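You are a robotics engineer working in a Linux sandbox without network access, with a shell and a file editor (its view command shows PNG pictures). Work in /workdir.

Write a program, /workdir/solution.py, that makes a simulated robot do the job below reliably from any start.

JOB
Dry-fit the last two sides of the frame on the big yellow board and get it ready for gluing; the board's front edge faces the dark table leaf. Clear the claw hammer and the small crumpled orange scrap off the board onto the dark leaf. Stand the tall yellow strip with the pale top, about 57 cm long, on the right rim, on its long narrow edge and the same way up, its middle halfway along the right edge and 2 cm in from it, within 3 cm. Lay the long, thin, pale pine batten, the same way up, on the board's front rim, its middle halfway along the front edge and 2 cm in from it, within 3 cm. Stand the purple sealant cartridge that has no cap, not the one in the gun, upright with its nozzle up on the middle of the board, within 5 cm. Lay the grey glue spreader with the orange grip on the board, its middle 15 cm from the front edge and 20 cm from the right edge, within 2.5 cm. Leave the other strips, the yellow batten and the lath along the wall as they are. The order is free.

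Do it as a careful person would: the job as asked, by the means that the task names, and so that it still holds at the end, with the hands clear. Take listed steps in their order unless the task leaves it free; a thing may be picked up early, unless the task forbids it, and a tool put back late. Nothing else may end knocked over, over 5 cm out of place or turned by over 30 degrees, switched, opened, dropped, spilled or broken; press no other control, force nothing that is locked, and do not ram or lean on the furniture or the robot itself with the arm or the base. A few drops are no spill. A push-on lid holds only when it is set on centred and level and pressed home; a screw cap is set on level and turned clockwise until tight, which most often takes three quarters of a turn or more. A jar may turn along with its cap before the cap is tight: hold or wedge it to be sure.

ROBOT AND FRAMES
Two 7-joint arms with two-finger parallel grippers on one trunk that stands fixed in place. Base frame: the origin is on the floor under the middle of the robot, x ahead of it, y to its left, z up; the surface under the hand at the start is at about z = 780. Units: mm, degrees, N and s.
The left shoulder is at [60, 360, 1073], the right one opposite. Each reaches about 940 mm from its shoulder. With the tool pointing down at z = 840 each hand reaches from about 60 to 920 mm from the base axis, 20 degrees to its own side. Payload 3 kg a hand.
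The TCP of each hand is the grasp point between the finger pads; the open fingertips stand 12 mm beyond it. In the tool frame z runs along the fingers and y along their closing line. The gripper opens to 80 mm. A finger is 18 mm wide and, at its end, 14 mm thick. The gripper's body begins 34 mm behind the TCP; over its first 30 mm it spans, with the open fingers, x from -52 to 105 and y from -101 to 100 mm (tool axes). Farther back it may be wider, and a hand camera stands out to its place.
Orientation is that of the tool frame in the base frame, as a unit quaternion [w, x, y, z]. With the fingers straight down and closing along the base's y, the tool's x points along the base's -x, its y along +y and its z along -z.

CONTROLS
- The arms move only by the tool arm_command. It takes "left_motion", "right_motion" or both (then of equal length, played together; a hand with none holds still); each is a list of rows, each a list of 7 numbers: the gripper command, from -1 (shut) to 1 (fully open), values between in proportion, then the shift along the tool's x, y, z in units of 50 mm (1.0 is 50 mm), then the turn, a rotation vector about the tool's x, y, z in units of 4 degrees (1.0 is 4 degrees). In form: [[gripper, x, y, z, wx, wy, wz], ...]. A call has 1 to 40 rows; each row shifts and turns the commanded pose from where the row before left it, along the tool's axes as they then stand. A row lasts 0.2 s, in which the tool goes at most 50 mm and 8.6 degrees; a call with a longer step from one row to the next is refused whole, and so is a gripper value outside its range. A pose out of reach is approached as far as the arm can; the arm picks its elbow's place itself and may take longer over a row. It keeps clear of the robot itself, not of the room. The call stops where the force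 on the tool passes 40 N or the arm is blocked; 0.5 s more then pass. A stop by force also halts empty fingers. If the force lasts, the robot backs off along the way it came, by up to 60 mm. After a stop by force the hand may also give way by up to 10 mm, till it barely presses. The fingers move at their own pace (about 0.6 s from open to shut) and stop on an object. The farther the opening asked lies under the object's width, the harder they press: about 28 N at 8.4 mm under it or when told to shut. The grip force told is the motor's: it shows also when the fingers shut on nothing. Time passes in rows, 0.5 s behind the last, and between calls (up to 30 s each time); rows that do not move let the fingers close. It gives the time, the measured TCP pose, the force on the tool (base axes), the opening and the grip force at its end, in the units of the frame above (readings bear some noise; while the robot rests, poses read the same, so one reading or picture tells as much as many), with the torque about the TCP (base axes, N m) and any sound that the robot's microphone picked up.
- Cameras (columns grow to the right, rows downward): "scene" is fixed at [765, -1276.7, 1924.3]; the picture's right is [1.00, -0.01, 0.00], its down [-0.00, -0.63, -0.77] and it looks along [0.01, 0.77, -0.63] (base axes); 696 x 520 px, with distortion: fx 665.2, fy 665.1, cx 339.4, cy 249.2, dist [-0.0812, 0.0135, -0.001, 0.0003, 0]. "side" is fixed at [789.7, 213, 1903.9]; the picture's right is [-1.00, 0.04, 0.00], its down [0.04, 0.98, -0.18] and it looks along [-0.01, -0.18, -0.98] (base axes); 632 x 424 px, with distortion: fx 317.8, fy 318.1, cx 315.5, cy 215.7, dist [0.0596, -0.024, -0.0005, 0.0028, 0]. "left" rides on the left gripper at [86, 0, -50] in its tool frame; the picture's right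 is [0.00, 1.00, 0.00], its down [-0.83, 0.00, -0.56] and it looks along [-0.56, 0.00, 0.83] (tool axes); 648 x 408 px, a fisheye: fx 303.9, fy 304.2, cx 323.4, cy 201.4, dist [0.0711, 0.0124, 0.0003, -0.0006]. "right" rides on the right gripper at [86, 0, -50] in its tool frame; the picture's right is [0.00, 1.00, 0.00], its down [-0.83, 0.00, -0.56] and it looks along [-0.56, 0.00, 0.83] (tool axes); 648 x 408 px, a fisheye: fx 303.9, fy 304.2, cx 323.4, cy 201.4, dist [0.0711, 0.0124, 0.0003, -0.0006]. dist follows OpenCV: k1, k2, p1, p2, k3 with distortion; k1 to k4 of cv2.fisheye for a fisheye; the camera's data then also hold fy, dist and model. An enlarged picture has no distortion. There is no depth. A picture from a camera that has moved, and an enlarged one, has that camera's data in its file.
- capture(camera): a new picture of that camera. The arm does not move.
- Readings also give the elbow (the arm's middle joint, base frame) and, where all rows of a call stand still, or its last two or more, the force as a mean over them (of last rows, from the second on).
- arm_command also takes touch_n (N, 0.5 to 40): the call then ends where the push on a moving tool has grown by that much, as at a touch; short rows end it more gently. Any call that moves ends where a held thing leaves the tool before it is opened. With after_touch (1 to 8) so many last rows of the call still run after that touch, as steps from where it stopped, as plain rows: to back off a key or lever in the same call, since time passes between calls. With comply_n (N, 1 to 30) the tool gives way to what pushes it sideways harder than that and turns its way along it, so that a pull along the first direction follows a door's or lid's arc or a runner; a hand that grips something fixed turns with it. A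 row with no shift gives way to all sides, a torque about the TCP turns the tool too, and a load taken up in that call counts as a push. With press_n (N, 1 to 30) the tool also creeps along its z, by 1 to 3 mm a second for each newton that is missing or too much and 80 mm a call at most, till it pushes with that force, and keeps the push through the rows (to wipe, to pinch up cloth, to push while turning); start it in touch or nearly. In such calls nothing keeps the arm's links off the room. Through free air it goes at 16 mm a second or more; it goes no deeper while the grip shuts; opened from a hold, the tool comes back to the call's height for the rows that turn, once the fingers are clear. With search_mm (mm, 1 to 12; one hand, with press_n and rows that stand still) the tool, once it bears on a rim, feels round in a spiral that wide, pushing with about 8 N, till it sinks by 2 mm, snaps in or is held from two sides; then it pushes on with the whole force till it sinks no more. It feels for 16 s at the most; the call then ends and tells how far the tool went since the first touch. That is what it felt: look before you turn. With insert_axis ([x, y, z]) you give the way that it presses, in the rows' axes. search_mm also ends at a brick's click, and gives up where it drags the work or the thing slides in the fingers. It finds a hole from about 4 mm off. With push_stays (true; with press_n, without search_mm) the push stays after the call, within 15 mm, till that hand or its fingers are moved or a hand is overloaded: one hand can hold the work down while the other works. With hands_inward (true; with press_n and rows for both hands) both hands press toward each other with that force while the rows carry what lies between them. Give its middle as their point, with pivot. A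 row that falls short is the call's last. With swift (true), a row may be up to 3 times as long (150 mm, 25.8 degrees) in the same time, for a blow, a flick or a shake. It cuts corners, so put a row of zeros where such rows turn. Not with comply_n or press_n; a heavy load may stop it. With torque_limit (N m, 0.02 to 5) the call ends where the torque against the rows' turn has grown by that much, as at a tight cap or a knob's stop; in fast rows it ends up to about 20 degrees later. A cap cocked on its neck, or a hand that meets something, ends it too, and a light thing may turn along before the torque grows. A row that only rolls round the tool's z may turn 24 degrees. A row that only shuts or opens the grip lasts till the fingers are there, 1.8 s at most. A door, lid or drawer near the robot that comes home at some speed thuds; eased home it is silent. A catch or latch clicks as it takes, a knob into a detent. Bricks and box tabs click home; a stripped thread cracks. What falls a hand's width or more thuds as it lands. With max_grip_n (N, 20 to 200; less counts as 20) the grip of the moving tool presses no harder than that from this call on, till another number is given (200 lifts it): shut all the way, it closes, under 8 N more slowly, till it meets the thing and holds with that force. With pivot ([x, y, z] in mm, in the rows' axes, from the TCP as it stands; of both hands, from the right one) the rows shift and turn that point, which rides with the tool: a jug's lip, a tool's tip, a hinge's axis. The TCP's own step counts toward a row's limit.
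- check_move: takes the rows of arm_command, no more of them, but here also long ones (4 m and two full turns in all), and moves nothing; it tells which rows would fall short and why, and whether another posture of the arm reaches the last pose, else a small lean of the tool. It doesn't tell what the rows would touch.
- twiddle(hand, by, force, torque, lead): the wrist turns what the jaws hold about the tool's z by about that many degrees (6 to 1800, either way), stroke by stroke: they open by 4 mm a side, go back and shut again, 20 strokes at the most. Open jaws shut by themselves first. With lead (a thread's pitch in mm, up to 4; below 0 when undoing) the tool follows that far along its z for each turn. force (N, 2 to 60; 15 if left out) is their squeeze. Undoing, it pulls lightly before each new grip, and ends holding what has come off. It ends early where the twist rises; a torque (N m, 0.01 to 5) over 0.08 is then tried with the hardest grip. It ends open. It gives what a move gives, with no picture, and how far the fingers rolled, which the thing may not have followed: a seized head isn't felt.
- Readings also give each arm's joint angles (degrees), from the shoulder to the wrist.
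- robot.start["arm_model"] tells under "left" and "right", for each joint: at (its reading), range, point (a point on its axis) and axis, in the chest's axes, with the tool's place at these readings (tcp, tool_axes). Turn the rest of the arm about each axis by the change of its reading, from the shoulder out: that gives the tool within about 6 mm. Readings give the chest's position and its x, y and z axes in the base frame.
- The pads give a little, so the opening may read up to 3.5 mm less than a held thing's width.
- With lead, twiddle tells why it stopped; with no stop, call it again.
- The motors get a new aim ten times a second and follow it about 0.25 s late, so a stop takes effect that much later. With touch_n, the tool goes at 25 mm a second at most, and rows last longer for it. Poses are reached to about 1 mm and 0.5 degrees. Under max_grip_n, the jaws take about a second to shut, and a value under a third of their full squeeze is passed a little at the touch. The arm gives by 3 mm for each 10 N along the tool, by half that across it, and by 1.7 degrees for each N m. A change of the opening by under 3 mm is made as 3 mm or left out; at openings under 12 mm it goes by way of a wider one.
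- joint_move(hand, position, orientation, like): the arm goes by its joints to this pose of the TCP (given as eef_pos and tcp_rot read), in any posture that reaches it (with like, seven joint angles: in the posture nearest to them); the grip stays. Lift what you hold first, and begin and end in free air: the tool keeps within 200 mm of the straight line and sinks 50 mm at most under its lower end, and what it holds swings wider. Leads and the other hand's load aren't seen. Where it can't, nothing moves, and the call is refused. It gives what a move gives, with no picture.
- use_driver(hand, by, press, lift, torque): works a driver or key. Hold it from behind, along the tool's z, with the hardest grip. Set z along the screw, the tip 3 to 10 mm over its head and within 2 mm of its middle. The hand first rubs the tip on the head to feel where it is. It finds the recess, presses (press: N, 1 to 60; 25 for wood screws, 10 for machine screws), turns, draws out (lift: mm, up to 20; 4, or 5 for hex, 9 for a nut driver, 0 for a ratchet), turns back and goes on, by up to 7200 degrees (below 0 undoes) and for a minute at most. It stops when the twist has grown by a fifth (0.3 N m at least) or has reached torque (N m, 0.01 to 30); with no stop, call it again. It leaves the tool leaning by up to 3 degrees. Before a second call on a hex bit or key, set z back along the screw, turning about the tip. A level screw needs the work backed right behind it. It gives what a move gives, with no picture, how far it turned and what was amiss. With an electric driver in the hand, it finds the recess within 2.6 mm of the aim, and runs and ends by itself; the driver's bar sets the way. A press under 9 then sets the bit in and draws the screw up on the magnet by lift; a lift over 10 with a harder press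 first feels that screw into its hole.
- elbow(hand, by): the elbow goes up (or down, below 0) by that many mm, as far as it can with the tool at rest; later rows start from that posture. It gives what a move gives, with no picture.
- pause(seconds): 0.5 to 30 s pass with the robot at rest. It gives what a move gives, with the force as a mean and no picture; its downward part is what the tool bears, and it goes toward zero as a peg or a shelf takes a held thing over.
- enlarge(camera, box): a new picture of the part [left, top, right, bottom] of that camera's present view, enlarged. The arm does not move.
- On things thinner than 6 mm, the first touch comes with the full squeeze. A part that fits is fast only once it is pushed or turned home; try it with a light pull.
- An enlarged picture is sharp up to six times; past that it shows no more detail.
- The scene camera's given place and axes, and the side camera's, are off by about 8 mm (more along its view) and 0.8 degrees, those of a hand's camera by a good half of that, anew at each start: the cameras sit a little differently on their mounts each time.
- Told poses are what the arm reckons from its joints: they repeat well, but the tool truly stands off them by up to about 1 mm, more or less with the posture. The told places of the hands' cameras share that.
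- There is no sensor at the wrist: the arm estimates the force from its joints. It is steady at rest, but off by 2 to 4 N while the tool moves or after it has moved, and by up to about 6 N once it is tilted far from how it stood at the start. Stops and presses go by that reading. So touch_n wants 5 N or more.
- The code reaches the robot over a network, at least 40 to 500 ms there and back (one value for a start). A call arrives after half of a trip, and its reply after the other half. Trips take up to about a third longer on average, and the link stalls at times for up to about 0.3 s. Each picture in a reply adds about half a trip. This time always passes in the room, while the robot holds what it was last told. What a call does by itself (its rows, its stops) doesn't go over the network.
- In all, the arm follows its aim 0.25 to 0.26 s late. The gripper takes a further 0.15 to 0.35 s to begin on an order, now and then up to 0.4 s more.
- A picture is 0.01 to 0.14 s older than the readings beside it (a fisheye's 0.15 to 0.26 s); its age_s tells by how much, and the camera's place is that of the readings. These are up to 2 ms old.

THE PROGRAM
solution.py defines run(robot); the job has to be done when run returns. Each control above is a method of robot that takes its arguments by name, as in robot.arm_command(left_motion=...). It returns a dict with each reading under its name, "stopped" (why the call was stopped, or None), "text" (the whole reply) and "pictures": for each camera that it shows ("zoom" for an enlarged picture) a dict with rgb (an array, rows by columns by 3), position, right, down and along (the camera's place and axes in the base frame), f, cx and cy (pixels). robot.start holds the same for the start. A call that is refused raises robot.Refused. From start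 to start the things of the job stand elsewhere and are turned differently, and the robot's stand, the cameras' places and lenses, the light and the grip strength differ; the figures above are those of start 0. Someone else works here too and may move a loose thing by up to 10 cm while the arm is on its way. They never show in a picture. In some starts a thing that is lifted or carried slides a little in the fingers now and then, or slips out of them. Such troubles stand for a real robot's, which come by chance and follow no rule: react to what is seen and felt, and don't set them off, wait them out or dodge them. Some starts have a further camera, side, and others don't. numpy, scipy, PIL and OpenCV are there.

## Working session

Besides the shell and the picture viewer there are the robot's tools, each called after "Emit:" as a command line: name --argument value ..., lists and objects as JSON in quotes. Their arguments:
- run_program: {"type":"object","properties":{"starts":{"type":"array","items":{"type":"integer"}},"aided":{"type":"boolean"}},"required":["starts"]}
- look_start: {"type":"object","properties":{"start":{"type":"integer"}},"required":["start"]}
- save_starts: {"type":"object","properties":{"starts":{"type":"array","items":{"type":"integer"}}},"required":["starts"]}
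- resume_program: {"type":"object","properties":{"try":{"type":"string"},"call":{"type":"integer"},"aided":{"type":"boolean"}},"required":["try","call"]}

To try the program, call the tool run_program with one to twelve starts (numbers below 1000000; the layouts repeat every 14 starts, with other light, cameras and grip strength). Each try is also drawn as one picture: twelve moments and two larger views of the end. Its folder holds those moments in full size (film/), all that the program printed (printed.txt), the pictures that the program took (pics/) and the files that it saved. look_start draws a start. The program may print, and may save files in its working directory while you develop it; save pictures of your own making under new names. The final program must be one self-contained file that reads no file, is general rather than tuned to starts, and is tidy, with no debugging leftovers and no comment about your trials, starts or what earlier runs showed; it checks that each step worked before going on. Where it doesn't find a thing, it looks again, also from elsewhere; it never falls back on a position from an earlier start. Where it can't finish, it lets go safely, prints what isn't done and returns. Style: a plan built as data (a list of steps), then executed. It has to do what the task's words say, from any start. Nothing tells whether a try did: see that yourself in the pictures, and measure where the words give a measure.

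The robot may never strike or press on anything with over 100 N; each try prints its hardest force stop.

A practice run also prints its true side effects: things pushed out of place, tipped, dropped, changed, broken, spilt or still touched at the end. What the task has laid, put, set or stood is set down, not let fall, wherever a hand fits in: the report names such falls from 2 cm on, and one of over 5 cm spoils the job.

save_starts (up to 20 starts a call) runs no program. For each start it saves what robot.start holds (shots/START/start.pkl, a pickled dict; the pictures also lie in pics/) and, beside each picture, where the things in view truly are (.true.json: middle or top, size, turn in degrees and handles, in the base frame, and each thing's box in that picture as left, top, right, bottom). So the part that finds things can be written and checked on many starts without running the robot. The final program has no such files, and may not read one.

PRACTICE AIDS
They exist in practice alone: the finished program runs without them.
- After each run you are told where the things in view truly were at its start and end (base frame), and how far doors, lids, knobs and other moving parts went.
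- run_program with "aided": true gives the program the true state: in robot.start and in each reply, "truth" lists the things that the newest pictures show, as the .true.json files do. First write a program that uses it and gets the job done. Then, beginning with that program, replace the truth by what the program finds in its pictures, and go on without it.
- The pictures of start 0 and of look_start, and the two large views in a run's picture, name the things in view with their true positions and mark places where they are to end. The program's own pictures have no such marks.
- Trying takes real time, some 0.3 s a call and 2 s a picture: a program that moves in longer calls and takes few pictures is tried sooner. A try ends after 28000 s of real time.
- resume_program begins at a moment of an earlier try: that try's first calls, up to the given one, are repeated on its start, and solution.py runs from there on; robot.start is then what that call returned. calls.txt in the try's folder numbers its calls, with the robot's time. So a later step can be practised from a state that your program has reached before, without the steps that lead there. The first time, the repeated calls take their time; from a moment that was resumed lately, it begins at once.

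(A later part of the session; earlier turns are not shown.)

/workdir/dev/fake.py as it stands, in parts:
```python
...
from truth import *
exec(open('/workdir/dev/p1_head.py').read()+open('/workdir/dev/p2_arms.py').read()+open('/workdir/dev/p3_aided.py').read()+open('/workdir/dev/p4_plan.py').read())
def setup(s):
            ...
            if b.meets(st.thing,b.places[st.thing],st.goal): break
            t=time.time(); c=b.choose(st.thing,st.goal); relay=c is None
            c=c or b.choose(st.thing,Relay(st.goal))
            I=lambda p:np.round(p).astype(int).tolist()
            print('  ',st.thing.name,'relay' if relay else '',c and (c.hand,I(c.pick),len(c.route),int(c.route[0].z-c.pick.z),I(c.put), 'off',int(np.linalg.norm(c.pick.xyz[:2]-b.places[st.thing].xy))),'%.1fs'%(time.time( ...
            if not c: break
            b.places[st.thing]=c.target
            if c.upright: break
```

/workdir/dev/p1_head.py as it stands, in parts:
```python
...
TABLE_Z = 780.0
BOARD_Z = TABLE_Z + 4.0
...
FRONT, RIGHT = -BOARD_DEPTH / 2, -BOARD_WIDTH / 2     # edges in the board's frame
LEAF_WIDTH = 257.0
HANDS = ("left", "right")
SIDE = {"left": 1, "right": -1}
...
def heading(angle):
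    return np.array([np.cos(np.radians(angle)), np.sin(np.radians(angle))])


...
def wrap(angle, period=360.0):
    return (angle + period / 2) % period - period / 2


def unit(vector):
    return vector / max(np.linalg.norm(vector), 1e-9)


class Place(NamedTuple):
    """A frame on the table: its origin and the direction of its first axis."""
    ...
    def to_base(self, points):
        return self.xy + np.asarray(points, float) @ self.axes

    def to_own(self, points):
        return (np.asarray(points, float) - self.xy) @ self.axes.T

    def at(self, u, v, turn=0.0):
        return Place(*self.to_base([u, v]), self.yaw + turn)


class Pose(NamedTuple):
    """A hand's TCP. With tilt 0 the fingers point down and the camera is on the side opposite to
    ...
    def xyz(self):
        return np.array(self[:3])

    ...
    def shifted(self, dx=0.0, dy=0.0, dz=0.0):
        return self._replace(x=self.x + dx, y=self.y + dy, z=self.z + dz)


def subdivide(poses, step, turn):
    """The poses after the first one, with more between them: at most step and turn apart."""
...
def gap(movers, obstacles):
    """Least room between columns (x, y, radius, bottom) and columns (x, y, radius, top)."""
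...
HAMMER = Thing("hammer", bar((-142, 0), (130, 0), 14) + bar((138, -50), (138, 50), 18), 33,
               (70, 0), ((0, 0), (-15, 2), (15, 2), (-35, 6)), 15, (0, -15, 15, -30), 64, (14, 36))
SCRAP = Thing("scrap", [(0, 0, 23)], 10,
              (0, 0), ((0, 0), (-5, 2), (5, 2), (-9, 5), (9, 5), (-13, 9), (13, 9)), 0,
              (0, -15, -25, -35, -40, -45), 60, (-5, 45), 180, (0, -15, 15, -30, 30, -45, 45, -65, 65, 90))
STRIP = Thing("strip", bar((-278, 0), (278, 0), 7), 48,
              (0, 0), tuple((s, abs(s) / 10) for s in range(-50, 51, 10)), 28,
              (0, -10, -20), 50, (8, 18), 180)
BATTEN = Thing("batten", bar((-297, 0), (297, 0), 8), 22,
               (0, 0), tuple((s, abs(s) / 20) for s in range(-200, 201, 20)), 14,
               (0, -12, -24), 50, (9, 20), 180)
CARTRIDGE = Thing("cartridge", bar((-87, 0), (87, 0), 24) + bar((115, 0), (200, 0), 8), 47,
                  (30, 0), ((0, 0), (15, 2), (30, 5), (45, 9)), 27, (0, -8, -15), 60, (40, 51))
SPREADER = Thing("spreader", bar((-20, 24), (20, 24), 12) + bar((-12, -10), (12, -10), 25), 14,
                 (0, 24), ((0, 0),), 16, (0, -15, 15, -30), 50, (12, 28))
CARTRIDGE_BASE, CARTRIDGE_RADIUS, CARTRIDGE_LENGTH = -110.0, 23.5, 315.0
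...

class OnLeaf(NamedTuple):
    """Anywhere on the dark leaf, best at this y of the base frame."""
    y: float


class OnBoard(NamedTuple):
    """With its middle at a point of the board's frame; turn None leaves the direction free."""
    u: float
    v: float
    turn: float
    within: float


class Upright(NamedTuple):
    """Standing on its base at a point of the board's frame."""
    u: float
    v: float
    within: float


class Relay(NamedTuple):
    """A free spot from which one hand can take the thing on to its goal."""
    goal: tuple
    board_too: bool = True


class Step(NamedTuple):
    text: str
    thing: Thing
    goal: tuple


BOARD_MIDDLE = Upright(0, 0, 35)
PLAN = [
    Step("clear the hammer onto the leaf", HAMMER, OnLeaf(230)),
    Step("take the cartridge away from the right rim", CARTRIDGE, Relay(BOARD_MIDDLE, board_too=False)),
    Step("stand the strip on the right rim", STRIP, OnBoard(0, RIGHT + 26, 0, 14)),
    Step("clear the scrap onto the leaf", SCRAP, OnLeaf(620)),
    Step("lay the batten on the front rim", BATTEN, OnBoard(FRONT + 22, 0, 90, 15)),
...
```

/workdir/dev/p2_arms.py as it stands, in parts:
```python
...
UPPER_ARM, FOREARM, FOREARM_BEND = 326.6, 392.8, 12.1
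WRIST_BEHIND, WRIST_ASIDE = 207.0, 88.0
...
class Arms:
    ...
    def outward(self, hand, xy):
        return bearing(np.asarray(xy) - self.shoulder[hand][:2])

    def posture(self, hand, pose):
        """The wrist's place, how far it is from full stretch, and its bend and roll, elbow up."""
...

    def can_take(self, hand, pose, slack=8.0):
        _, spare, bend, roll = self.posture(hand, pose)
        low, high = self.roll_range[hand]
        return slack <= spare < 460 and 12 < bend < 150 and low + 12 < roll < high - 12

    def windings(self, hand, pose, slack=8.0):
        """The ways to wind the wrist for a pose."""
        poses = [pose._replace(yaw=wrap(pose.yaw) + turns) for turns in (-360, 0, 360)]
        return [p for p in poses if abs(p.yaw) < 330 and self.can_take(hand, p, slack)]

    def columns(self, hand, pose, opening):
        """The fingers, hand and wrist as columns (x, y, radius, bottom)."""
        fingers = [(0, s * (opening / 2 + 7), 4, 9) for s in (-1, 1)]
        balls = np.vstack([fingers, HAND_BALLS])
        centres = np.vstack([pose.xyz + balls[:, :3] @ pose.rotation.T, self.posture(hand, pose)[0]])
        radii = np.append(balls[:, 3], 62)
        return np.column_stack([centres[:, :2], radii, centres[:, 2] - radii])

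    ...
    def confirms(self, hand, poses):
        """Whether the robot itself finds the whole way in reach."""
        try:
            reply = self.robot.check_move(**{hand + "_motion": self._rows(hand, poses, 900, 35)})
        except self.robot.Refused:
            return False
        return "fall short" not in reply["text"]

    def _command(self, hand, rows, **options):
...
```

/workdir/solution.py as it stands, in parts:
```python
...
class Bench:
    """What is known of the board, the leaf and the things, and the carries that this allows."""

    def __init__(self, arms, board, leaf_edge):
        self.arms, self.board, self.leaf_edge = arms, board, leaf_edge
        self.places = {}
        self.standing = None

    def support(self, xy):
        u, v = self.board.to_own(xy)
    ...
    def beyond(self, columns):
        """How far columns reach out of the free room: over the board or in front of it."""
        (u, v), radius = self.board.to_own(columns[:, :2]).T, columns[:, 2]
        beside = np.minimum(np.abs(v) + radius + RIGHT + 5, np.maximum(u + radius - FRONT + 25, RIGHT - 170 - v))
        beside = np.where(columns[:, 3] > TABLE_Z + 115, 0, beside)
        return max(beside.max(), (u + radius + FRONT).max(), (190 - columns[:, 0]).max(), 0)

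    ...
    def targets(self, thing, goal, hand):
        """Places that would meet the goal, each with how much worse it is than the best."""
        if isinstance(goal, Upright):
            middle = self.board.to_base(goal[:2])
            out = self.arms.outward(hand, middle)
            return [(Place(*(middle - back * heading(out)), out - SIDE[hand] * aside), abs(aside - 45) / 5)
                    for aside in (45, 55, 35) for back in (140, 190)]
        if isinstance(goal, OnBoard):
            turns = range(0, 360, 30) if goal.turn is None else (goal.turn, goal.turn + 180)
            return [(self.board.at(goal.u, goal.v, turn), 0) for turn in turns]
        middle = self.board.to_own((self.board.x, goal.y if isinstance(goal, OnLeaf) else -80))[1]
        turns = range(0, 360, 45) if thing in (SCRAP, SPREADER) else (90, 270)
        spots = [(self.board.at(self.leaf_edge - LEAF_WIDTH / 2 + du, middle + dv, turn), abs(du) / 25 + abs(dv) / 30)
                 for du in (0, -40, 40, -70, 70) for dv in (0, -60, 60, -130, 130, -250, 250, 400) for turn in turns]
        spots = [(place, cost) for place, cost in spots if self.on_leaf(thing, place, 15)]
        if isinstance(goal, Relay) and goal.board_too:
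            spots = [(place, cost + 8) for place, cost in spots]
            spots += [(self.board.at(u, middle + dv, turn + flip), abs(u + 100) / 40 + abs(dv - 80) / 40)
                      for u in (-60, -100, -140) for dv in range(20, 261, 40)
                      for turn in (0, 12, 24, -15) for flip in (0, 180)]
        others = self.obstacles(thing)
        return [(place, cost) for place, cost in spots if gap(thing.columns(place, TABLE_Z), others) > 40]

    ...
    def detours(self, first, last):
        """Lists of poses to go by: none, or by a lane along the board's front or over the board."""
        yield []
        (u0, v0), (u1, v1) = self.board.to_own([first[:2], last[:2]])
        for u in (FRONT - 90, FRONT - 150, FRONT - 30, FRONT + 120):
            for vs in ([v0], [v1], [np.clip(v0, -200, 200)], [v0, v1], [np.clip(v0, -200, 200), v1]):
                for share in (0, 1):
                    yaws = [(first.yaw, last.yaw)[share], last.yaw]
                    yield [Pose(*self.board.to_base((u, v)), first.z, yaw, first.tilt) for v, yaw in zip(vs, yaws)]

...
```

```bash
cd /workdir/dev; mkdir -p old; cp p?_*.py old/
python3 - <<'EOF'
import re
s=open('p1_head.py').read()
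a=s.index('class OnLeaf(NamedTuple):')
s=s[:a]+'''class OnLeaf(NamedTuple):
    """Anywhere on the dark leaf, best at this y of the base frame, turned in one of these ways."""
    y: float
    turns: tuple


class OnBoard(NamedTuple):
    """With its middle at a point of the board's frame; turn None leaves the direction free."""
    u: float
    v: float
    turn: float
    within: float


class Upright(NamedTuple):
    """Standing on its base at a point of the board's frame."""
    u: float
    v: float
    within: float


class Step(NamedTuple):
    text: str
    thing: Thing
    goal: tuple


ANY_TURN = tuple(range(0, 360, 30))
PLAN = [
    Step("clear the hammer onto the leaf", HAMMER, OnLeaf(330, (90, 270))),
    Step("take the cartridge away from the right rim", CARTRIDGE, OnLeaf(20, (270,))),
    Step("stand the strip on the right rim", STRIP, OnBoard(0, RIGHT + 24, 0, 14)),
    Step("clear the scrap onto the leaf", SCRAP, OnLeaf(620, ANY_TURN)),
    Step("lay the batten on the front rim", BATTEN, OnBoard(FRONT + 22, 0, 90, 15)),
    Step("lay the spreader on the board", SPREADER, OnBoard(FRONT + 150, RIGHT + 200, None, 12)),
    Step("stand the cartridge on the middle of the board", CARTRIDGE, Upright(0, 0, 35)),
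]
'''
s=s.replace('''33,
               (70, 0), ((0, 0), (-15, 2), (15, 2), (-35, 6)), 15,''','''33,
               (88, 0), ((0, 0), (-12, 2), (10, 2), (-30, 6)), 15,''')
s=s.replace('range(-200, 201, 20)','range(-180, 181, 20)')
open('p1_head.py','w').write(s)

s=open('p2_arms.py').read()
s=s.replace('''    def can_take(self, hand, pose, slack=8.0):
        _, spare, bend, roll = self.posture(hand, pose)
        low, high = self.roll_range[hand]
        return slack <= spare < 460 and 12 < bend < 150 and low + 12 < roll < high - 12

    def windings(self, hand, pose, slack=8.0):
        """The ways to wind the wrist for a pose."""
        poses = [pose._replace(yaw=wrap(pose.yaw) + turns) for turns in (-360, 0, 360)]
        return [p for p in poses if abs(p.yaw) < 330 and self.can_take(hand, p, slack)]
''','''    def windings(self, hand, pose, slack=8.0):
        """The pose in each winding of the wrist that the arm can take with that much reach to spare."""
        if np.linalg.norm(pose.xyz - self.shoulder[hand]) > UPPER_ARM + FOREARM + WRIST_BEHIND + 20:
            return []
        _, spare, bend, roll = self.posture(hand, pose)
        low, high = self.roll_range[hand]
        return [pose._replace(yaw=pose.yaw + turn) for turn in (-720, -360, 0, 360, 720)
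                if slack <= spare < 460 and 12 < bend < 150 and low + 12 < roll + SIDE[hand] * turn < high - 12]

    def can_take(self, hand, pose, slack=8.0):
        return pose in self.windings(hand, pose, slack)
''')
s=s.replace('''            return False
        return "fall short" not in reply["text"]''','''            return False
        if "fall short" in reply["text"]: print("   CHECK", reply["text"][:600])
        return "fall short" not in reply["text"]''')
open('p2_arms.py','w').write(s)
EOF
cat > p4_plan.py <<'EOF'


# ---------------------------------------------------------------- choosing a carry

class Grip(NamedTuple):
    point: tuple       # in the thing's frame
    turn: float        # of the hand against the thing
    tilt: float


class Carry(NamedTuple):
    cost: float
    hand: str
    grip: Grip
    pick: Pose
    put: Pose
    target: Place
    route: tuple = ()  # from the lifted thing to above its target
    away: tuple = ()   # of the open hand afterwards

    @property
    def manner(self):
        return self.hand, self.grip.turn, self.grip.tilt

    @property
    def upright(self):
        return self.put.tilt > 60


class Bench:
    """What is known of the board, the leaf and the things, and the carries that this allows."""

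    def __init__(self, arms, board, leaf_edge):
        self.arms, self.board, self.leaf_edge = arms, board, leaf_edge
        self.places = {}
        self.standing = None

    def support(self, xy):
        u, v = self.board.to_own(xy)
        return BOARD_Z if abs(u) < -FRONT and abs(v) < -RIGHT else TABLE_Z

    def on_leaf(self, thing, place, margin):
        columns = thing.columns(place, 0)
        u = self.board.to_own(columns[:, :2])[:, 0] - (self.leaf_edge - LEAF_WIDTH / 2)
        return (np.abs(u) + columns[:, 2]).max() < LEAF_WIDTH / 2 - margin

    def meets(self, thing, place, goal):
        if isinstance(goal, OnLeaf):
            return self.on_leaf(thing, place, 3)
        if isinstance(goal, Upright):
            return False
        aligned = goal.turn is None or abs(wrap(place.yaw - self.board.yaw - goal.turn, 180)) < 2.5
        return aligned and np.linalg.norm(place.xy - self.board.to_base(goal[:2])) < goal.within

    def obstacles(self, but=None):
        columns = [thing.columns(place, self.support(place.xy) + thing.height)
                   for thing, place in self.places.items() if thing is not but]
        if self.standing is not None:
            columns.append([[*self.standing, CARTRIDGE_RADIUS + 15, BOARD_Z + CARTRIDGE_LENGTH]])
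        return np.vstack(columns) if columns else np.zeros((0, 4))

    def beyond(self, columns):
        """How far columns reach out of the free room: over the board or in front of it."""
        (u, v), radius = self.board.to_own(columns[:, :2]).T, columns[:, 2]
        beside = np.minimum(np.abs(v) + radius + RIGHT + 5, np.maximum(u + radius - FRONT + 25, RIGHT - 170 - v))
        beside = np.where(columns[:, 3] > TABLE_Z + 115, 0, beside)
        return max(beside.max(), (u + radius + FRONT).max(), (190 - columns[:, 0]).max(), 0)

    def hand_at(self, thing, place, grip):
        xy = place.to_base(grip.point)
        cosine, sine = heading(abs(grip.tilt))
        height = max(thing.grip_z, 12 * cosine + 8 * sine + 1.5)
        return Pose(*xy, self.support(place.xy) + height, place.yaw + grip.turn, grip.tilt)

    def free(self, thing, spots):
        others = self.obstacles(thing)
        return [(place, cost) for place, cost in spots if gap(thing.columns(place, TABLE_Z), others) > 35]

    def leaf_spots(self, thing, goal):
        middle = self.board.to_own((self.board.x, goal.y))[1]
        spots = [(self.board.at(self.leaf_edge - LEAF_WIDTH / 2 + du, middle + dv, turn), abs(du) / 25 + abs(dv) / 30)
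                 for du in (0, -40, 40) for dv in (0, -60, 60, -130, 130, 220) for turn in goal.turns]
        return self.free(thing, [(place, cost) for place, cost in spots if self.on_leaf(thing, place, 15)])

    def relay_spots(self, thing):
        """Free places between the two arms, each with how much worse it is than the best."""
        middle = self.board.to_own((self.board.x, 0))[1]
        spots = [(self.board.at(u, middle + dv, turn + flip), abs(u + 100) / 40 + abs(dv) / 40 + abs(turn) / 20)
                 for u in (-60, -100, -140) for dv in range(-60, 181, 40)
                 for turn in (0, 12, 24, -15) for flip in range(0, int(thing.period), 180)]
        return self.free(thing, spots) + self.leaf_spots(thing, OnLeaf(20, (90, 270)))

    def targets(self, thing, goal, hand):
        """Places that would meet the goal, each with how much worse it is than the best."""
        if isinstance(goal, Place):
            return [(goal._replace(yaw=goal.yaw + turn), 0) for turn in range(0, 360, int(thing.period))]
        if isinstance(goal, OnLeaf):
            return self.leaf_spots(thing, goal)
        if isinstance(goal, OnBoard):
            turns = ANY_TURN if goal.turn is None else (goal.turn, goal.turn + 180)
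            return [(self.board.at(goal.u, goal.v, turn), 0) for turn in turns]
        middle = self.board.to_base(goal[:2])
        out = self.arms.outward(hand, middle)
        return [(Place(*(middle - back * heading(out)), out - SIDE[hand] * aside), abs(aside - 45) / 5)
                for aside in (45, 55, 35) for back in (140, 190) if SIDE[hand] * middle[1] > 0]

    def picks(self, thing, place):
        """The grips that a hand can take on the thing at that place: (cost, hand, grip, pose)."""
        others, picks = self.obstacles(thing), []
        for hand, (shift, cost), skew, flip, tilt in itertools.product(
                HANDS, thing.grip_shifts, thing.skews, (0, 180), thing.tilts):
            grip = Grip(thing.grip_at + shift * heading(skew), skew + flip,
                        -tilt if thing is CARTRIDGE and flip else tilt)
            for pose in self.arms.windings(hand, self.hand_at(thing, place, grip), 0):
                room = gap(self.arms.columns(hand, pose, thing.opening), others)
                if room > -6:
                    picks.append((cost + abs(tilt) / 8 + abs(skew) / 8 + max(0, 8 - room) + self.strain(hand, pose)
                                  + abs(pose.yaw - self.arms.aim[hand].yaw) / 200, hand, grip, pose))
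        return sorted(picks, key=lambda pick: pick[0])

    def strain(self, hand, pose):
        return max(0, 20 - self.arms.posture(hand, pose)[1]) * 0.4

    def options(self, thing, picks, goal, most):
        """The best pairs of a pick and a put, as carries without a route."""
        others, options = self.obstacles(thing), []
        targets = {hand: self.targets(thing, goal, hand) for hand in HANDS}
        pairs = [(cost + worse + abs(wrap(target.yaw + grip.turn - pick.yaw)) / 90, hand, grip, pick, target)
                 for cost, hand, grip, pick in picks for target, worse in targets[hand]
                 if not (isinstance(goal, Upright) and grip.turn)]
        for cost, hand, grip, pick, target in sorted(pairs, key=lambda pair: pair[0]):
            for put in self.arms.windings(hand, self.hand_at(thing, target, grip), 5):
                if isinstance(goal, Upright) or gap(self.arms.columns(hand, put, thing.opening), others) > 3:
                    swing = max(0, abs(put.yaw - pick.yaw) - 180) / 20
                    options.append(Carry(cost + swing + self.strain(hand, put), hand, grip, pick, put, target))
            if len(options) >= most:
                break
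        return sorted(options, key=lambda option: option.cost)

    def choose(self, thing, goal, banned):
        """The best carry to the goal, else to a spot from which there is one, else None."""
        place = self.places[thing]
        picks = [pick for pick in self.picks(thing, place) if (pick[1], *pick[2][1:]) not in banned]
        direct = self.routed(thing, place, goal, self.options(thing, picks, goal, 40))
        if direct:
            return direct
        relays = []
        for spot, cost in sorted(self.relay_spots(thing), key=lambda spot: spot[1]):
            there = np.linalg.norm(spot.xy - place.xy) > 40 and self.options(thing, picks, spot, 8)
            onward = there and self.options(thing, self.picks(thing, spot), goal, 8)
            if onward:
                relays.append((cost + there[0].cost + onward[0].cost, spot, there, onward))
            if len(relays) >= 24:
                break
        for _, spot, there, onward in sorted(relays, key=lambda relay: relay[0]):
            carry = self.routed(thing, spot, goal, onward) and self.routed(thing, place, spot, there)
            if carry:
                return carry
        return None

    def routed(self, thing, place, goal, options):
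        """The first of the options that has a clear route, a low one if there is any."""
        for lifts, carry in itertools.product(((20, 32, 44), (70, 125)), options):
            route = self.route(thing, place, carry, lifts)
            if route:
                carry = carry._replace(route=route, away=[carry.put.shifted(dz=70)])
                carry = self.raised(carry, goal) if isinstance(goal, Upright) else carry
                if carry:
                    return carry
        return None

    def route(self, thing, place, carry, lifts):
        """The lowest clear way between the two poses of the hand that holds the thing."""
        hand, grip, pick = carry.hand, carry.grip, carry.pick
        others, rest = self.obstacles(thing), self.support(place.xy)

        def load(pose):
            frame = Place(pose.x, pose.y, pose.yaw - grip.turn)
            return thing.columns(frame.at(*-grip.point), pose.z - pick.z + rest)

        def clear(route):
            ends = [load(route[0]), load(route[-1])]
            room = min(8, *(gap(end, others) - 1 for end in ends))
            reach = max(self.beyond(end) for end in ends) + 1
            fine = subdivide(route, 35, 7)
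            return (all(self.beyond(load(pose)) <= reach and gap(load(pose), others) >= room for pose in fine)
                    and all(self.arms.can_take(hand, pose, 0)
                            and gap(self.arms.columns(hand, pose, 40), others) > 0 for pose in fine))

        inward = unit(self.board.xy - pick.xyz[:2]) * (6 if self.beyond(load(pick)) > 0 else 0)
        for lift in lifts:
            z = pick.z - rest + BOARD_Z + lift
            first, last = pick.shifted(*inward)._replace(z=z), carry.put._replace(z=z)
            for between in self.detours(first, last):
                if clear([first, *between, last]):
                    return [first, *between, last]
        return None

    def detours(self, first, last):
        """Lists of poses to go by: none, or by a lane along the board's front or over the board."""
        yield []
        (_, v0), (_, v1) = self.board.to_own([first[:2], last[:2]])
        inside = np.clip(v0, -200, 200)
        for u in (FRONT - 90, FRONT - 150, FRONT - 30, FRONT + 120):
            for vs in ([v0], [v1], [inside], [v0, v1], [inside, v1]):
                for yaw in (first.yaw, last.yaw):
                    yield [Pose(*self.board.to_base((u, v)), first.z, turn, first.tilt)
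                           for v, turn in zip(vs, (yaw, last.yaw))]

    def raised(self, carry, goal):
        """The carry, ended by swinging the cartridge upright with its base kept low over the board."""
        lying, below = carry.route[-1], carry.grip.point[0] - CARTRIDGE_BASE
        ahead = heading(lying.yaw)
        spot = self.board.to_base(goal[:2]) - (CARTRIDGE.grip_z - CARTRIDGE_RADIUS) * ahead
        swing = []
        for angle in range(15, 91, 15):
            cosine, sine = heading(angle)
            xy = lying.xyz[:2] + (spot - lying.xyz[:2]) * angle / 90
            z = BOARD_Z + 22 + below * sine + CARTRIDGE.grip_z * cosine
            swing.append(Pose(*xy, z, lying.yaw, lying.tilt + angle))
        put = swing[-1].shifted(dz=-22)
        away = [put.shifted(*(-60 * ahead), 12), put.shifted(*(-170 * ahead), 60)]
        others = self.obstacles(CARTRIDGE)
        if all(self.arms.can_take(carry.hand, pose) and gap(self.arms.columns(carry.hand, pose, 80), others) > 5
               for pose in [*swing, put, *away]):
            return carry._replace(route=carry.route + swing, put=put, away=away, target=self.board.at(goal.u, goal.v))
        return None
EOF
python3 - <<'EOF'
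s=open('/workdir/dev/fake.py').read()
s=s.replace("t=time.time(); c=b.choose(st.thing,st.goal); relay=c is None\n            c=c or b.choose(st.thing,Relay(st.goal))","t=time.time(); c=b.choose(st.thing,st.goal,set()); relay=c and not c.upright and not b.meets(st.thing,c.target,st.goal)")
s=s.replace("c and (c.hand,I(c.pick)","c and (round(c.cost,1).item(),c.hand,I(c.pick)")
s=s.replace("b.places[st.thing]=c.target","b.places[st.thing]=c.target; b.arms.aim[c.hand]=c.put")
open('/workdir/dev/fake.py','w').write(s)
EOF
(timeout 550 python3 fake.py 0 1 2 3 4 5 6 > /tmp/f1.txt 2>&1 &  timeout 550 python3 fake.py 7 8 9 10 11 12 13 > /tmp/f2.txt 2>&1; wait); cat /tmp/f1.txt /tmp/f2.txt | tr -d "'," | cut -c1-150
```

```text
start 0 Place(x=822.0 y=161.0 yaw=0.0)
Traceback (most recent call last):
  File "/workdir/dev/fake.py" line 24 in <module>
    print(  st.thing.namerelay if relay else c and (round(c.cost1).item()c.handI(c.pick)len(c.route)int(c.route[0].z-c.pick.z)I(c.put) offint(np.linal
                                                             ^^^^^^^^^^^^^^^^^^^^
AttributeError: float object has no attribute item
start 7 Place(x=872.0 y=261.0 yaw=0.0)
Traceback (most recent call last):
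  File "/workdir/dev/fake.py" line 24 in <module>
    print(  st.thing.namerelay if relay else c and (round(c.cost1).item()c.handI(c.pick)len(c.route)int(c.route[0].z-c.pick.z)I(c.put) offint(np.linal
                                                             ^^^^^^^^^^^^^^^^^^^^
AttributeError: float object has no attribute item
```

```bash
cd /workdir/dev; sed -i 's/round(c.cost,1).item()/round(float(c.cost),1)/' fake.py
(timeout 550 python3 fake.py 0 1 2 3 4 5 6 > /tmp/f1.txt 2>&1 &  timeout 550 python3 fake.py 7 8 9 10 11 12 13 > /tmp/f2.txt 2>&1; wait); cat /tmp/f1.txt /tmp/f2.txt | tr -d "'," | sed 's/  */ /g; s/cartridge/cart/; s/spreader/spr/' | cut -c1-150
```

```text
start 0 Place(x=822.0 y=161.0 yaw=0.0)
 hammer (0.7 right [678 -1 799 51 0] 3 20 [378 242 795 90 0] off 87) 0.2s
 cart (1.5 right [822 -274 807 -4 0] 3 24 [378 -10 807 90 0] off 30) 0.2s
 strip relay (2.2 left [829 209 812 -4 0] 2 20 [702 16 812 12 0] off 20) 1.4s
 strip (0.5 right [722 20 812 12 0] 2 32 [822 -216 812 0 0] off 0) 0.3s
 scrap (6.8 left [895 160 800 -160 -35] 2 20 [378 620 796 -90 -35] off 0) 0.7s
 batten (4.9 right [785 -84 798 23 0] 2 20 [582 81 798 90 0] off 80) 0.2s
 spr (4.7 right [487 -223 796 -95 -30] 3 36 [734 -40 800 -90 -30] off 24) 0.2s
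 cart (0.3 left [378 -10 807 -90 0] 9 36 [820 164 924 -60 90] off 30) 0.2s
start 1 Place(x=873.0 y=160.0 yaw=0.0)
 hammer (0.7 right [728 -1 799 51 0] 3 20 [430 242 795 90 0] off 87) 0.2s
 cart (3.4 right [872 -274 807 -4 15] 2 36 [430 -10 807 90 15] off 30) 0.2s
 strip relay (4.7 left [889 209 812 -184 -20] 2 20 [763 18 812 -168 -20] off 10) 0.9s
 strip (2.9 right [763 18 812 192 -10] 2 32 [863 -216 812 180 -10] off 9) 0.2s
 scrap (21.4 left [936 159 800 -175 -45] 2 20 [432 611 796 -75 -45] off 8) 2.7s
 batten (7.5 right [799 -100 798 23 0] 2 20 [634 40 798 90 0] off 120) 0.1s
 spr (2.5 left [560 -214 796 -165 -15] 3 24 [762 -64 800 -180 -15] off 24) 0.1s
 cart (0.8 left [430 -10 807 -90 0] 9 36 [871 163 924 -59 90] off 30) 0.2s
start 2 Place(x=823.0 y=260.0 yaw=0.0)
 hammer (0.8 right [678 99 799 51 0] 3 20 [380 242 795 90 0] off 87) 0.2s
 cart (1.5 right [822 -174 807 -4 0] 3 24 [380 -10 807 90 0] off 30) 0.2s
 strip relay (1.4 left [839 309 812 -4 0] 2 20 [714 56 812 24 0] off 10) 1.0s
 strip (2.1 right [723 60 812 204 -10] 2 32 [823 -116 812 180 -10] off 0) 0.3s
 scrap (4.8 left [895 260 800 -159 -25] 2 20 [380 620 796 -90 -25] off 0) 0.7s
 batten (6.1 left [822 31 800 -157 -24] 2 20 [584 220 800 -90 -24] off 39) 0.2s
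 spr (0.0 left [501 -219 796 -90 0] 3 36 [736 59 800 -90 0] off 24) 0.2s
 cart (0.4 left [380 -10 807 -90 0] 8 48 [821 263 924 -52 90] off 30) 0.2s
start 3 Place(x=773.0 y=210.0 yaw=0.0)
 hammer (0.8 right [628 49 799 51 0] 3 20 [330 242 795 90 0] off 87) 0.2s
 cart (3.1 right [772 -224 807 -4 0] 2 36 [290 -10 807 90 0] off 30) 0.2s
 strip (14.1 left [749 261 812 -184 -20] 2 32 [723 -166 812 -180 -20] off 50) 0.3s
 scrap (3.1 left [845 210 799 -159 -15] 2 20 [330 620 795 -60 -15] off 0) 0.9s
 batten (4.1 right [754 -26 798 23 0] 2 20 [534 150 798 90 0] off 59) 0.2s
 spr (4.4 left [432 -118 796 66 -30] 2 36 [682 -3 800 60 -30] off 24) 0.1s
 cart (1.1 left [290 -10 807 -90 0] 9 36 [771 213 924 -57 90] off 30) 0.2s
start 4 Place(x=773.0 y=160.0 yaw=0.0)
 hammer (0.7 right [628 -1 799 51 0] 3 20 [330 242 795 90 0] off 87) 0.2s
 cart (1.5 right [772 -274 807 -4 0] 2 36 [330 -10 807 90 0] off 30) 0.2s
 strip relay (0.3 left [799 208 812 -4 0] 2 20 [673 20 812 12 0] off 0) 1.4s
 strip (0.5 right [673 20 812 12 0] 2 32 [773 -216 812 0 0] off 0) 0.3s
 scrap (3.8 left [845 160 799 -160 -15] 2 20 [330 620 795 -60 -15] off 0) 0.8s
 batten (2.9 right [772 -69 798 23 0] 2 20 [534 120 798 90 0] off 39) 0.2s
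 spr (0.1 left [435 -308 796 -52 0] 4 36 [641 -52 800 -60 0] off 24) 0.1s
 cart (0.5 left [330 -10 807 -90 0] 9 36 [771 163 924 -61 90] off 30) 0.2s
start 5 Place(x=823.0 y=210.0 yaw=0.0)
 hammer (0.7 right [678 49 799 51 0] 3 20 [380 242 795 90 0] off 87) 0.2s
 cart (3.1 right [822 -224 807 -4 0] 3 24 [340 -10 807 90 0] off 30) 0.1s
 strip relay (1.4 left [839 259 812 -4 0] 2 20 [713 58 812 12 0] off 10) 1.2s
 strip (1.3 right [723 60 812 12 0] 2 32 [823 -166 812 0 0] off 0) 0.3s
 scrap (6.0 left [895 210 800 -159 -35] 2 20 [380 620 796 -90 -35] off 0) 0.7s
 batten (5.9 right [767 -42 798 23 0] 2 20 [584 110 798 90 0] off 100) 0.1s
 spr (5.2 left [433 -124 796 -100 0] 2 36 [688 10 800 -90 0] off 23) 0.1s
 cart (0.4 left [340 -10 807 -90 0] 9 36 [821 213 924 -56 90] off 30) 0.1s
start 6 Place(x=823.0 y=260.0 yaw=0.0)
 hammer (0.8 right [678 99 799 51 0] 3 20 [380 242 795 90 0] off 87) 0.1s
 cart (1.5 right [822 -174 807 -4 0] 3 24 [380 -10 807 90 0] off 30) 0.2s
 strip relay (1.4 left [839 309 812 -4 0] 2 20 [714 96 812 24 0] off 10) 0.7s
 strip (2.1 right [723 100 812 204 -10] 2 32 [823 -116 812 180 -10] off 0) 0.2s
 scrap (4.8 left [895 260 800 -159 -25] 2 20 [380 620 796 -90 -25] off 0) 0.6s
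 batten (6.1 left [822 31 800 -157 -24] 2 20 [584 220 800 -90 -24] off 39) 0.1s
 spr (8.8 left [458 -95 796 -92 15] 3 36 [688 60 800 -90 15] off 24) 0.1s
 cart (0.4 left [380 -10 807 -90 0] 8 48 [821 263 924 -52 90] off 30) 0.2s
start 7 Place(x=872.0 y=261.0 yaw=0.0)
 hammer (2.3 left [728 99 799 51 0] 3 20 [468 242 795 90 0] off 87) 0.2s
 cart (4.3 right [872 -174 807 -4 15] 2 36 [428 -10 807 90 15] off 30) 0.2s
 strip relay (4.2 left [899 308 812 -184 -20] 2 20 [772 60 812 -156 -20] off 0) 1.0s
 strip (4.3 right [763 56 812 204 -20] 2 32 [862 -116 812 180 -20] off 10) 0.2s
 scrap (12.9 left [945 260 800 -175 -45] 3 20 [428 620 796 -75 -45] off 0) 0.6s
 batten (11.3 left [817 8 800 -157 -24] 2 20 [632 161 800 -90 -24] off 100) 0.2s
 spr (0.2 left [471 -304 796 -113 0] 3 36 [740 72 800 -120 0] off 23) 0.2s
 cart (0.6 left [428 -10 807 -90 0] 8 48 [870 264 924 -52 90] off 30) 0.3s
start 8 Place(x=823.0 y=210.0 yaw=0.0)
 hammer (0.8 right [678 49 799 51 0] 3 20 [380 242 795 90 0] off 87) 0.2s
 cart (1.5 right [822 -224 807 -4 0] 3 24 [380 -10 807 90 0] off 30) 0.2s
 strip relay (1.4 left [839 259 812 -4 0] 2 20 [713 58 812 12 0] off 10) 1.3s
 strip (1.2 right [723 60 812 12 0] 2 32 [823 -166 812 0 0] off 0) 0.3s
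 scrap (6.0 left [895 210 800 -159 -35] 2 20 [380 620 796 -90 -35] off 0) 0.8s
 batten (5.9 right [767 -42 798 23 0] 2 20 [584 110 798 90 0] off 100) 0.2s
 spr (8.8 left [452 -156 796 -85 15] 3 36 [688 10 800 -90 15] off 24) 0.2s
 cart (0.4 left [380 -10 807 -90 0] 9 36 [821 213 924 -56 90] off 30) 0.2s
start 9 Place(x=773.0 y=210.0 yaw=0.0)
 hammer (0.8 right [628 49 799 51 0] 3 20 [330 242 795 90 0] off 87) 0.2s
 cart (1.5 right [772 -224 807 -4 0] 2 36 [330 -10 807 90 0] off 30) 0.3s
 strip (14.0 left [749 261 812 -184 -20] 2 32 [723 -166 812 -180 -20] off 50) 0.3s
 scrap (3.1 left [845 210 799 -159 -15] 2 20 [330 620 795 -60 -15] off 0) 0.9s
 batten (4.1 right [754 -26 798 23 0] 2 20 [534 150 798 90 0] off 59) 0.2s
 spr (0.3 left [476 -272 796 -67 0] 4 36 [686 9 800 -90 0] off 23) 0.5s
 cart (0.4 left [330 -10 807 -90 0] 9 36 [771 213 924 -57 90] off 30) 0.2s
start 10 Place(x=773.0 y=160.0 yaw=0.0)
 hammer (0.8 right [628 -1 799 51 0] 3 20 [330 242 795 90 0] off 87) 0.2s
 cart (1.5 right [772 -274 807 -4 0] 2 36 [330 -10 807 90 0] off 30) 0.3s
 strip relay (0.2 left [799 208 812 -4 0] 2 20 [713 60 812 12 0] off 0) 0.7s
 strip (0.5 right [713 60 812 12 0] 2 32 [773 -216 812 0 0] off 0) 0.3s
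 scrap (3.8 left [845 160 799 -160 -15] 2 20 [330 620 795 -60 -15] off 0) 0.9s
 batten (2.9 right [772 -69 798 23 0] 2 20 [534 120 798 90 0] off 39) 0.2s
 spr (0.1 right [453 -98 796 99 0] 2 36 [686 -41 800 90 0] off 23) 0.1s
 cart (0.5 left [330 -10 807 -90 0] 9 36 [771 163 924 -61 90] off 30) 0.2s
start 11 Place(x=772.0 y=261.0 yaw=0.0)
 hammer (0.8 right [628 99 799 51 0] 3 20 [328 242 795 90 0] off 87) 0.2s
 cart (3.1 right [772 -174 807 -4 0] 3 24 [288 -10 807 90 0] off 30) 0.1s
 strip (6.4 left [769 310 812 -184 -20] 2 32 [742 -116 812 -180 -20] off 30) 0.3s
 scrap (3.1 left [845 260 799 -160 -15] 2 20 [328 620 795 -60 -15] off 0) 1.0s
 batten (3.1 left [809 47 799 -157 -12] 2 20 [532 261 799 -90 -12] off 0) 0.2s
 spr (0.4 left [434 -58 796 -44 0] 2 36 [672 81 800 -30 0] off 24) 0.1s
 cart (0.7 left [288 -10 807 -90 0] 8 48 [770 264 924 -53 90] off 30) 0.2s
start 12 Place(x=822.0 y=261.0 yaw=0.0)
 hammer (0.9 right [678 99 799 51 0] 3 20 [378 242 795 90 0] off 87) 0.1s
 cart (3.1 right [822 -174 807 -4 0] 3 24 [338 -10 807 90 0] off 30) 0.1s
 strip relay (1.3 left [839 309 812 -4 0] 2 20 [672 138 812 12 0] off 10) 0.8s
 strip (1.9 right [682 140 812 192 -10] 2 32 [822 -116 812 180 -10] off 0) 0.3s
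 scrap (4.8 left [895 260 800 -160 -25] 2 20 [378 620 796 -90 -25] off 0) 0.7s
 batten (6.1 left [822 31 800 -157 -24] 2 20 [582 221 800 -90 -24] off 39) 0.1s
 spr (0.1 right [438 -46 796 176 0] 2 36 [710 36 800 180 0] off 23) 0.1s
 cart (0.4 left [338 -10 807 -90 0] 8 48 [820 264 924 -52 90] off 30) 0.2s
start 13 Place(x=823.0 y=160.0 yaw=0.0)
 hammer (0.8 right [678 -1 799 51 0] 3 20 [380 242 795 90 0] off 87) 0.2s
 cart (3.1 right [822 -274 807 -4 0] 3 24 [340 -10 807 90 0] off 30) 0.1s
 strip relay (2.3 left [829 209 812 -4 0] 2 20 [703 16 812 12 0] off 20) 1.6s
 strip (0.5 right [723 20 812 12 0] 2 32 [823 -216 812 0 0] off 0) 0.3s
 scrap (6.7 left [895 160 800 -160 -35] 2 20 [380 620 796 -90 -35] off 0) 0.5s
 batten (4.9 right [785 -84 798 23 0] 2 20 [584 80 798 90 0] off 80) 0.1s
 spr (4.4 right [423 -188 796 49 -30] 2 36 [688 -40 800 90 -30] off 24) 0.1s
 cart (0.3 left [340 -10 807 -90 0] 9 36 [821 163 924 -60 90] off 30) 0.2s
```

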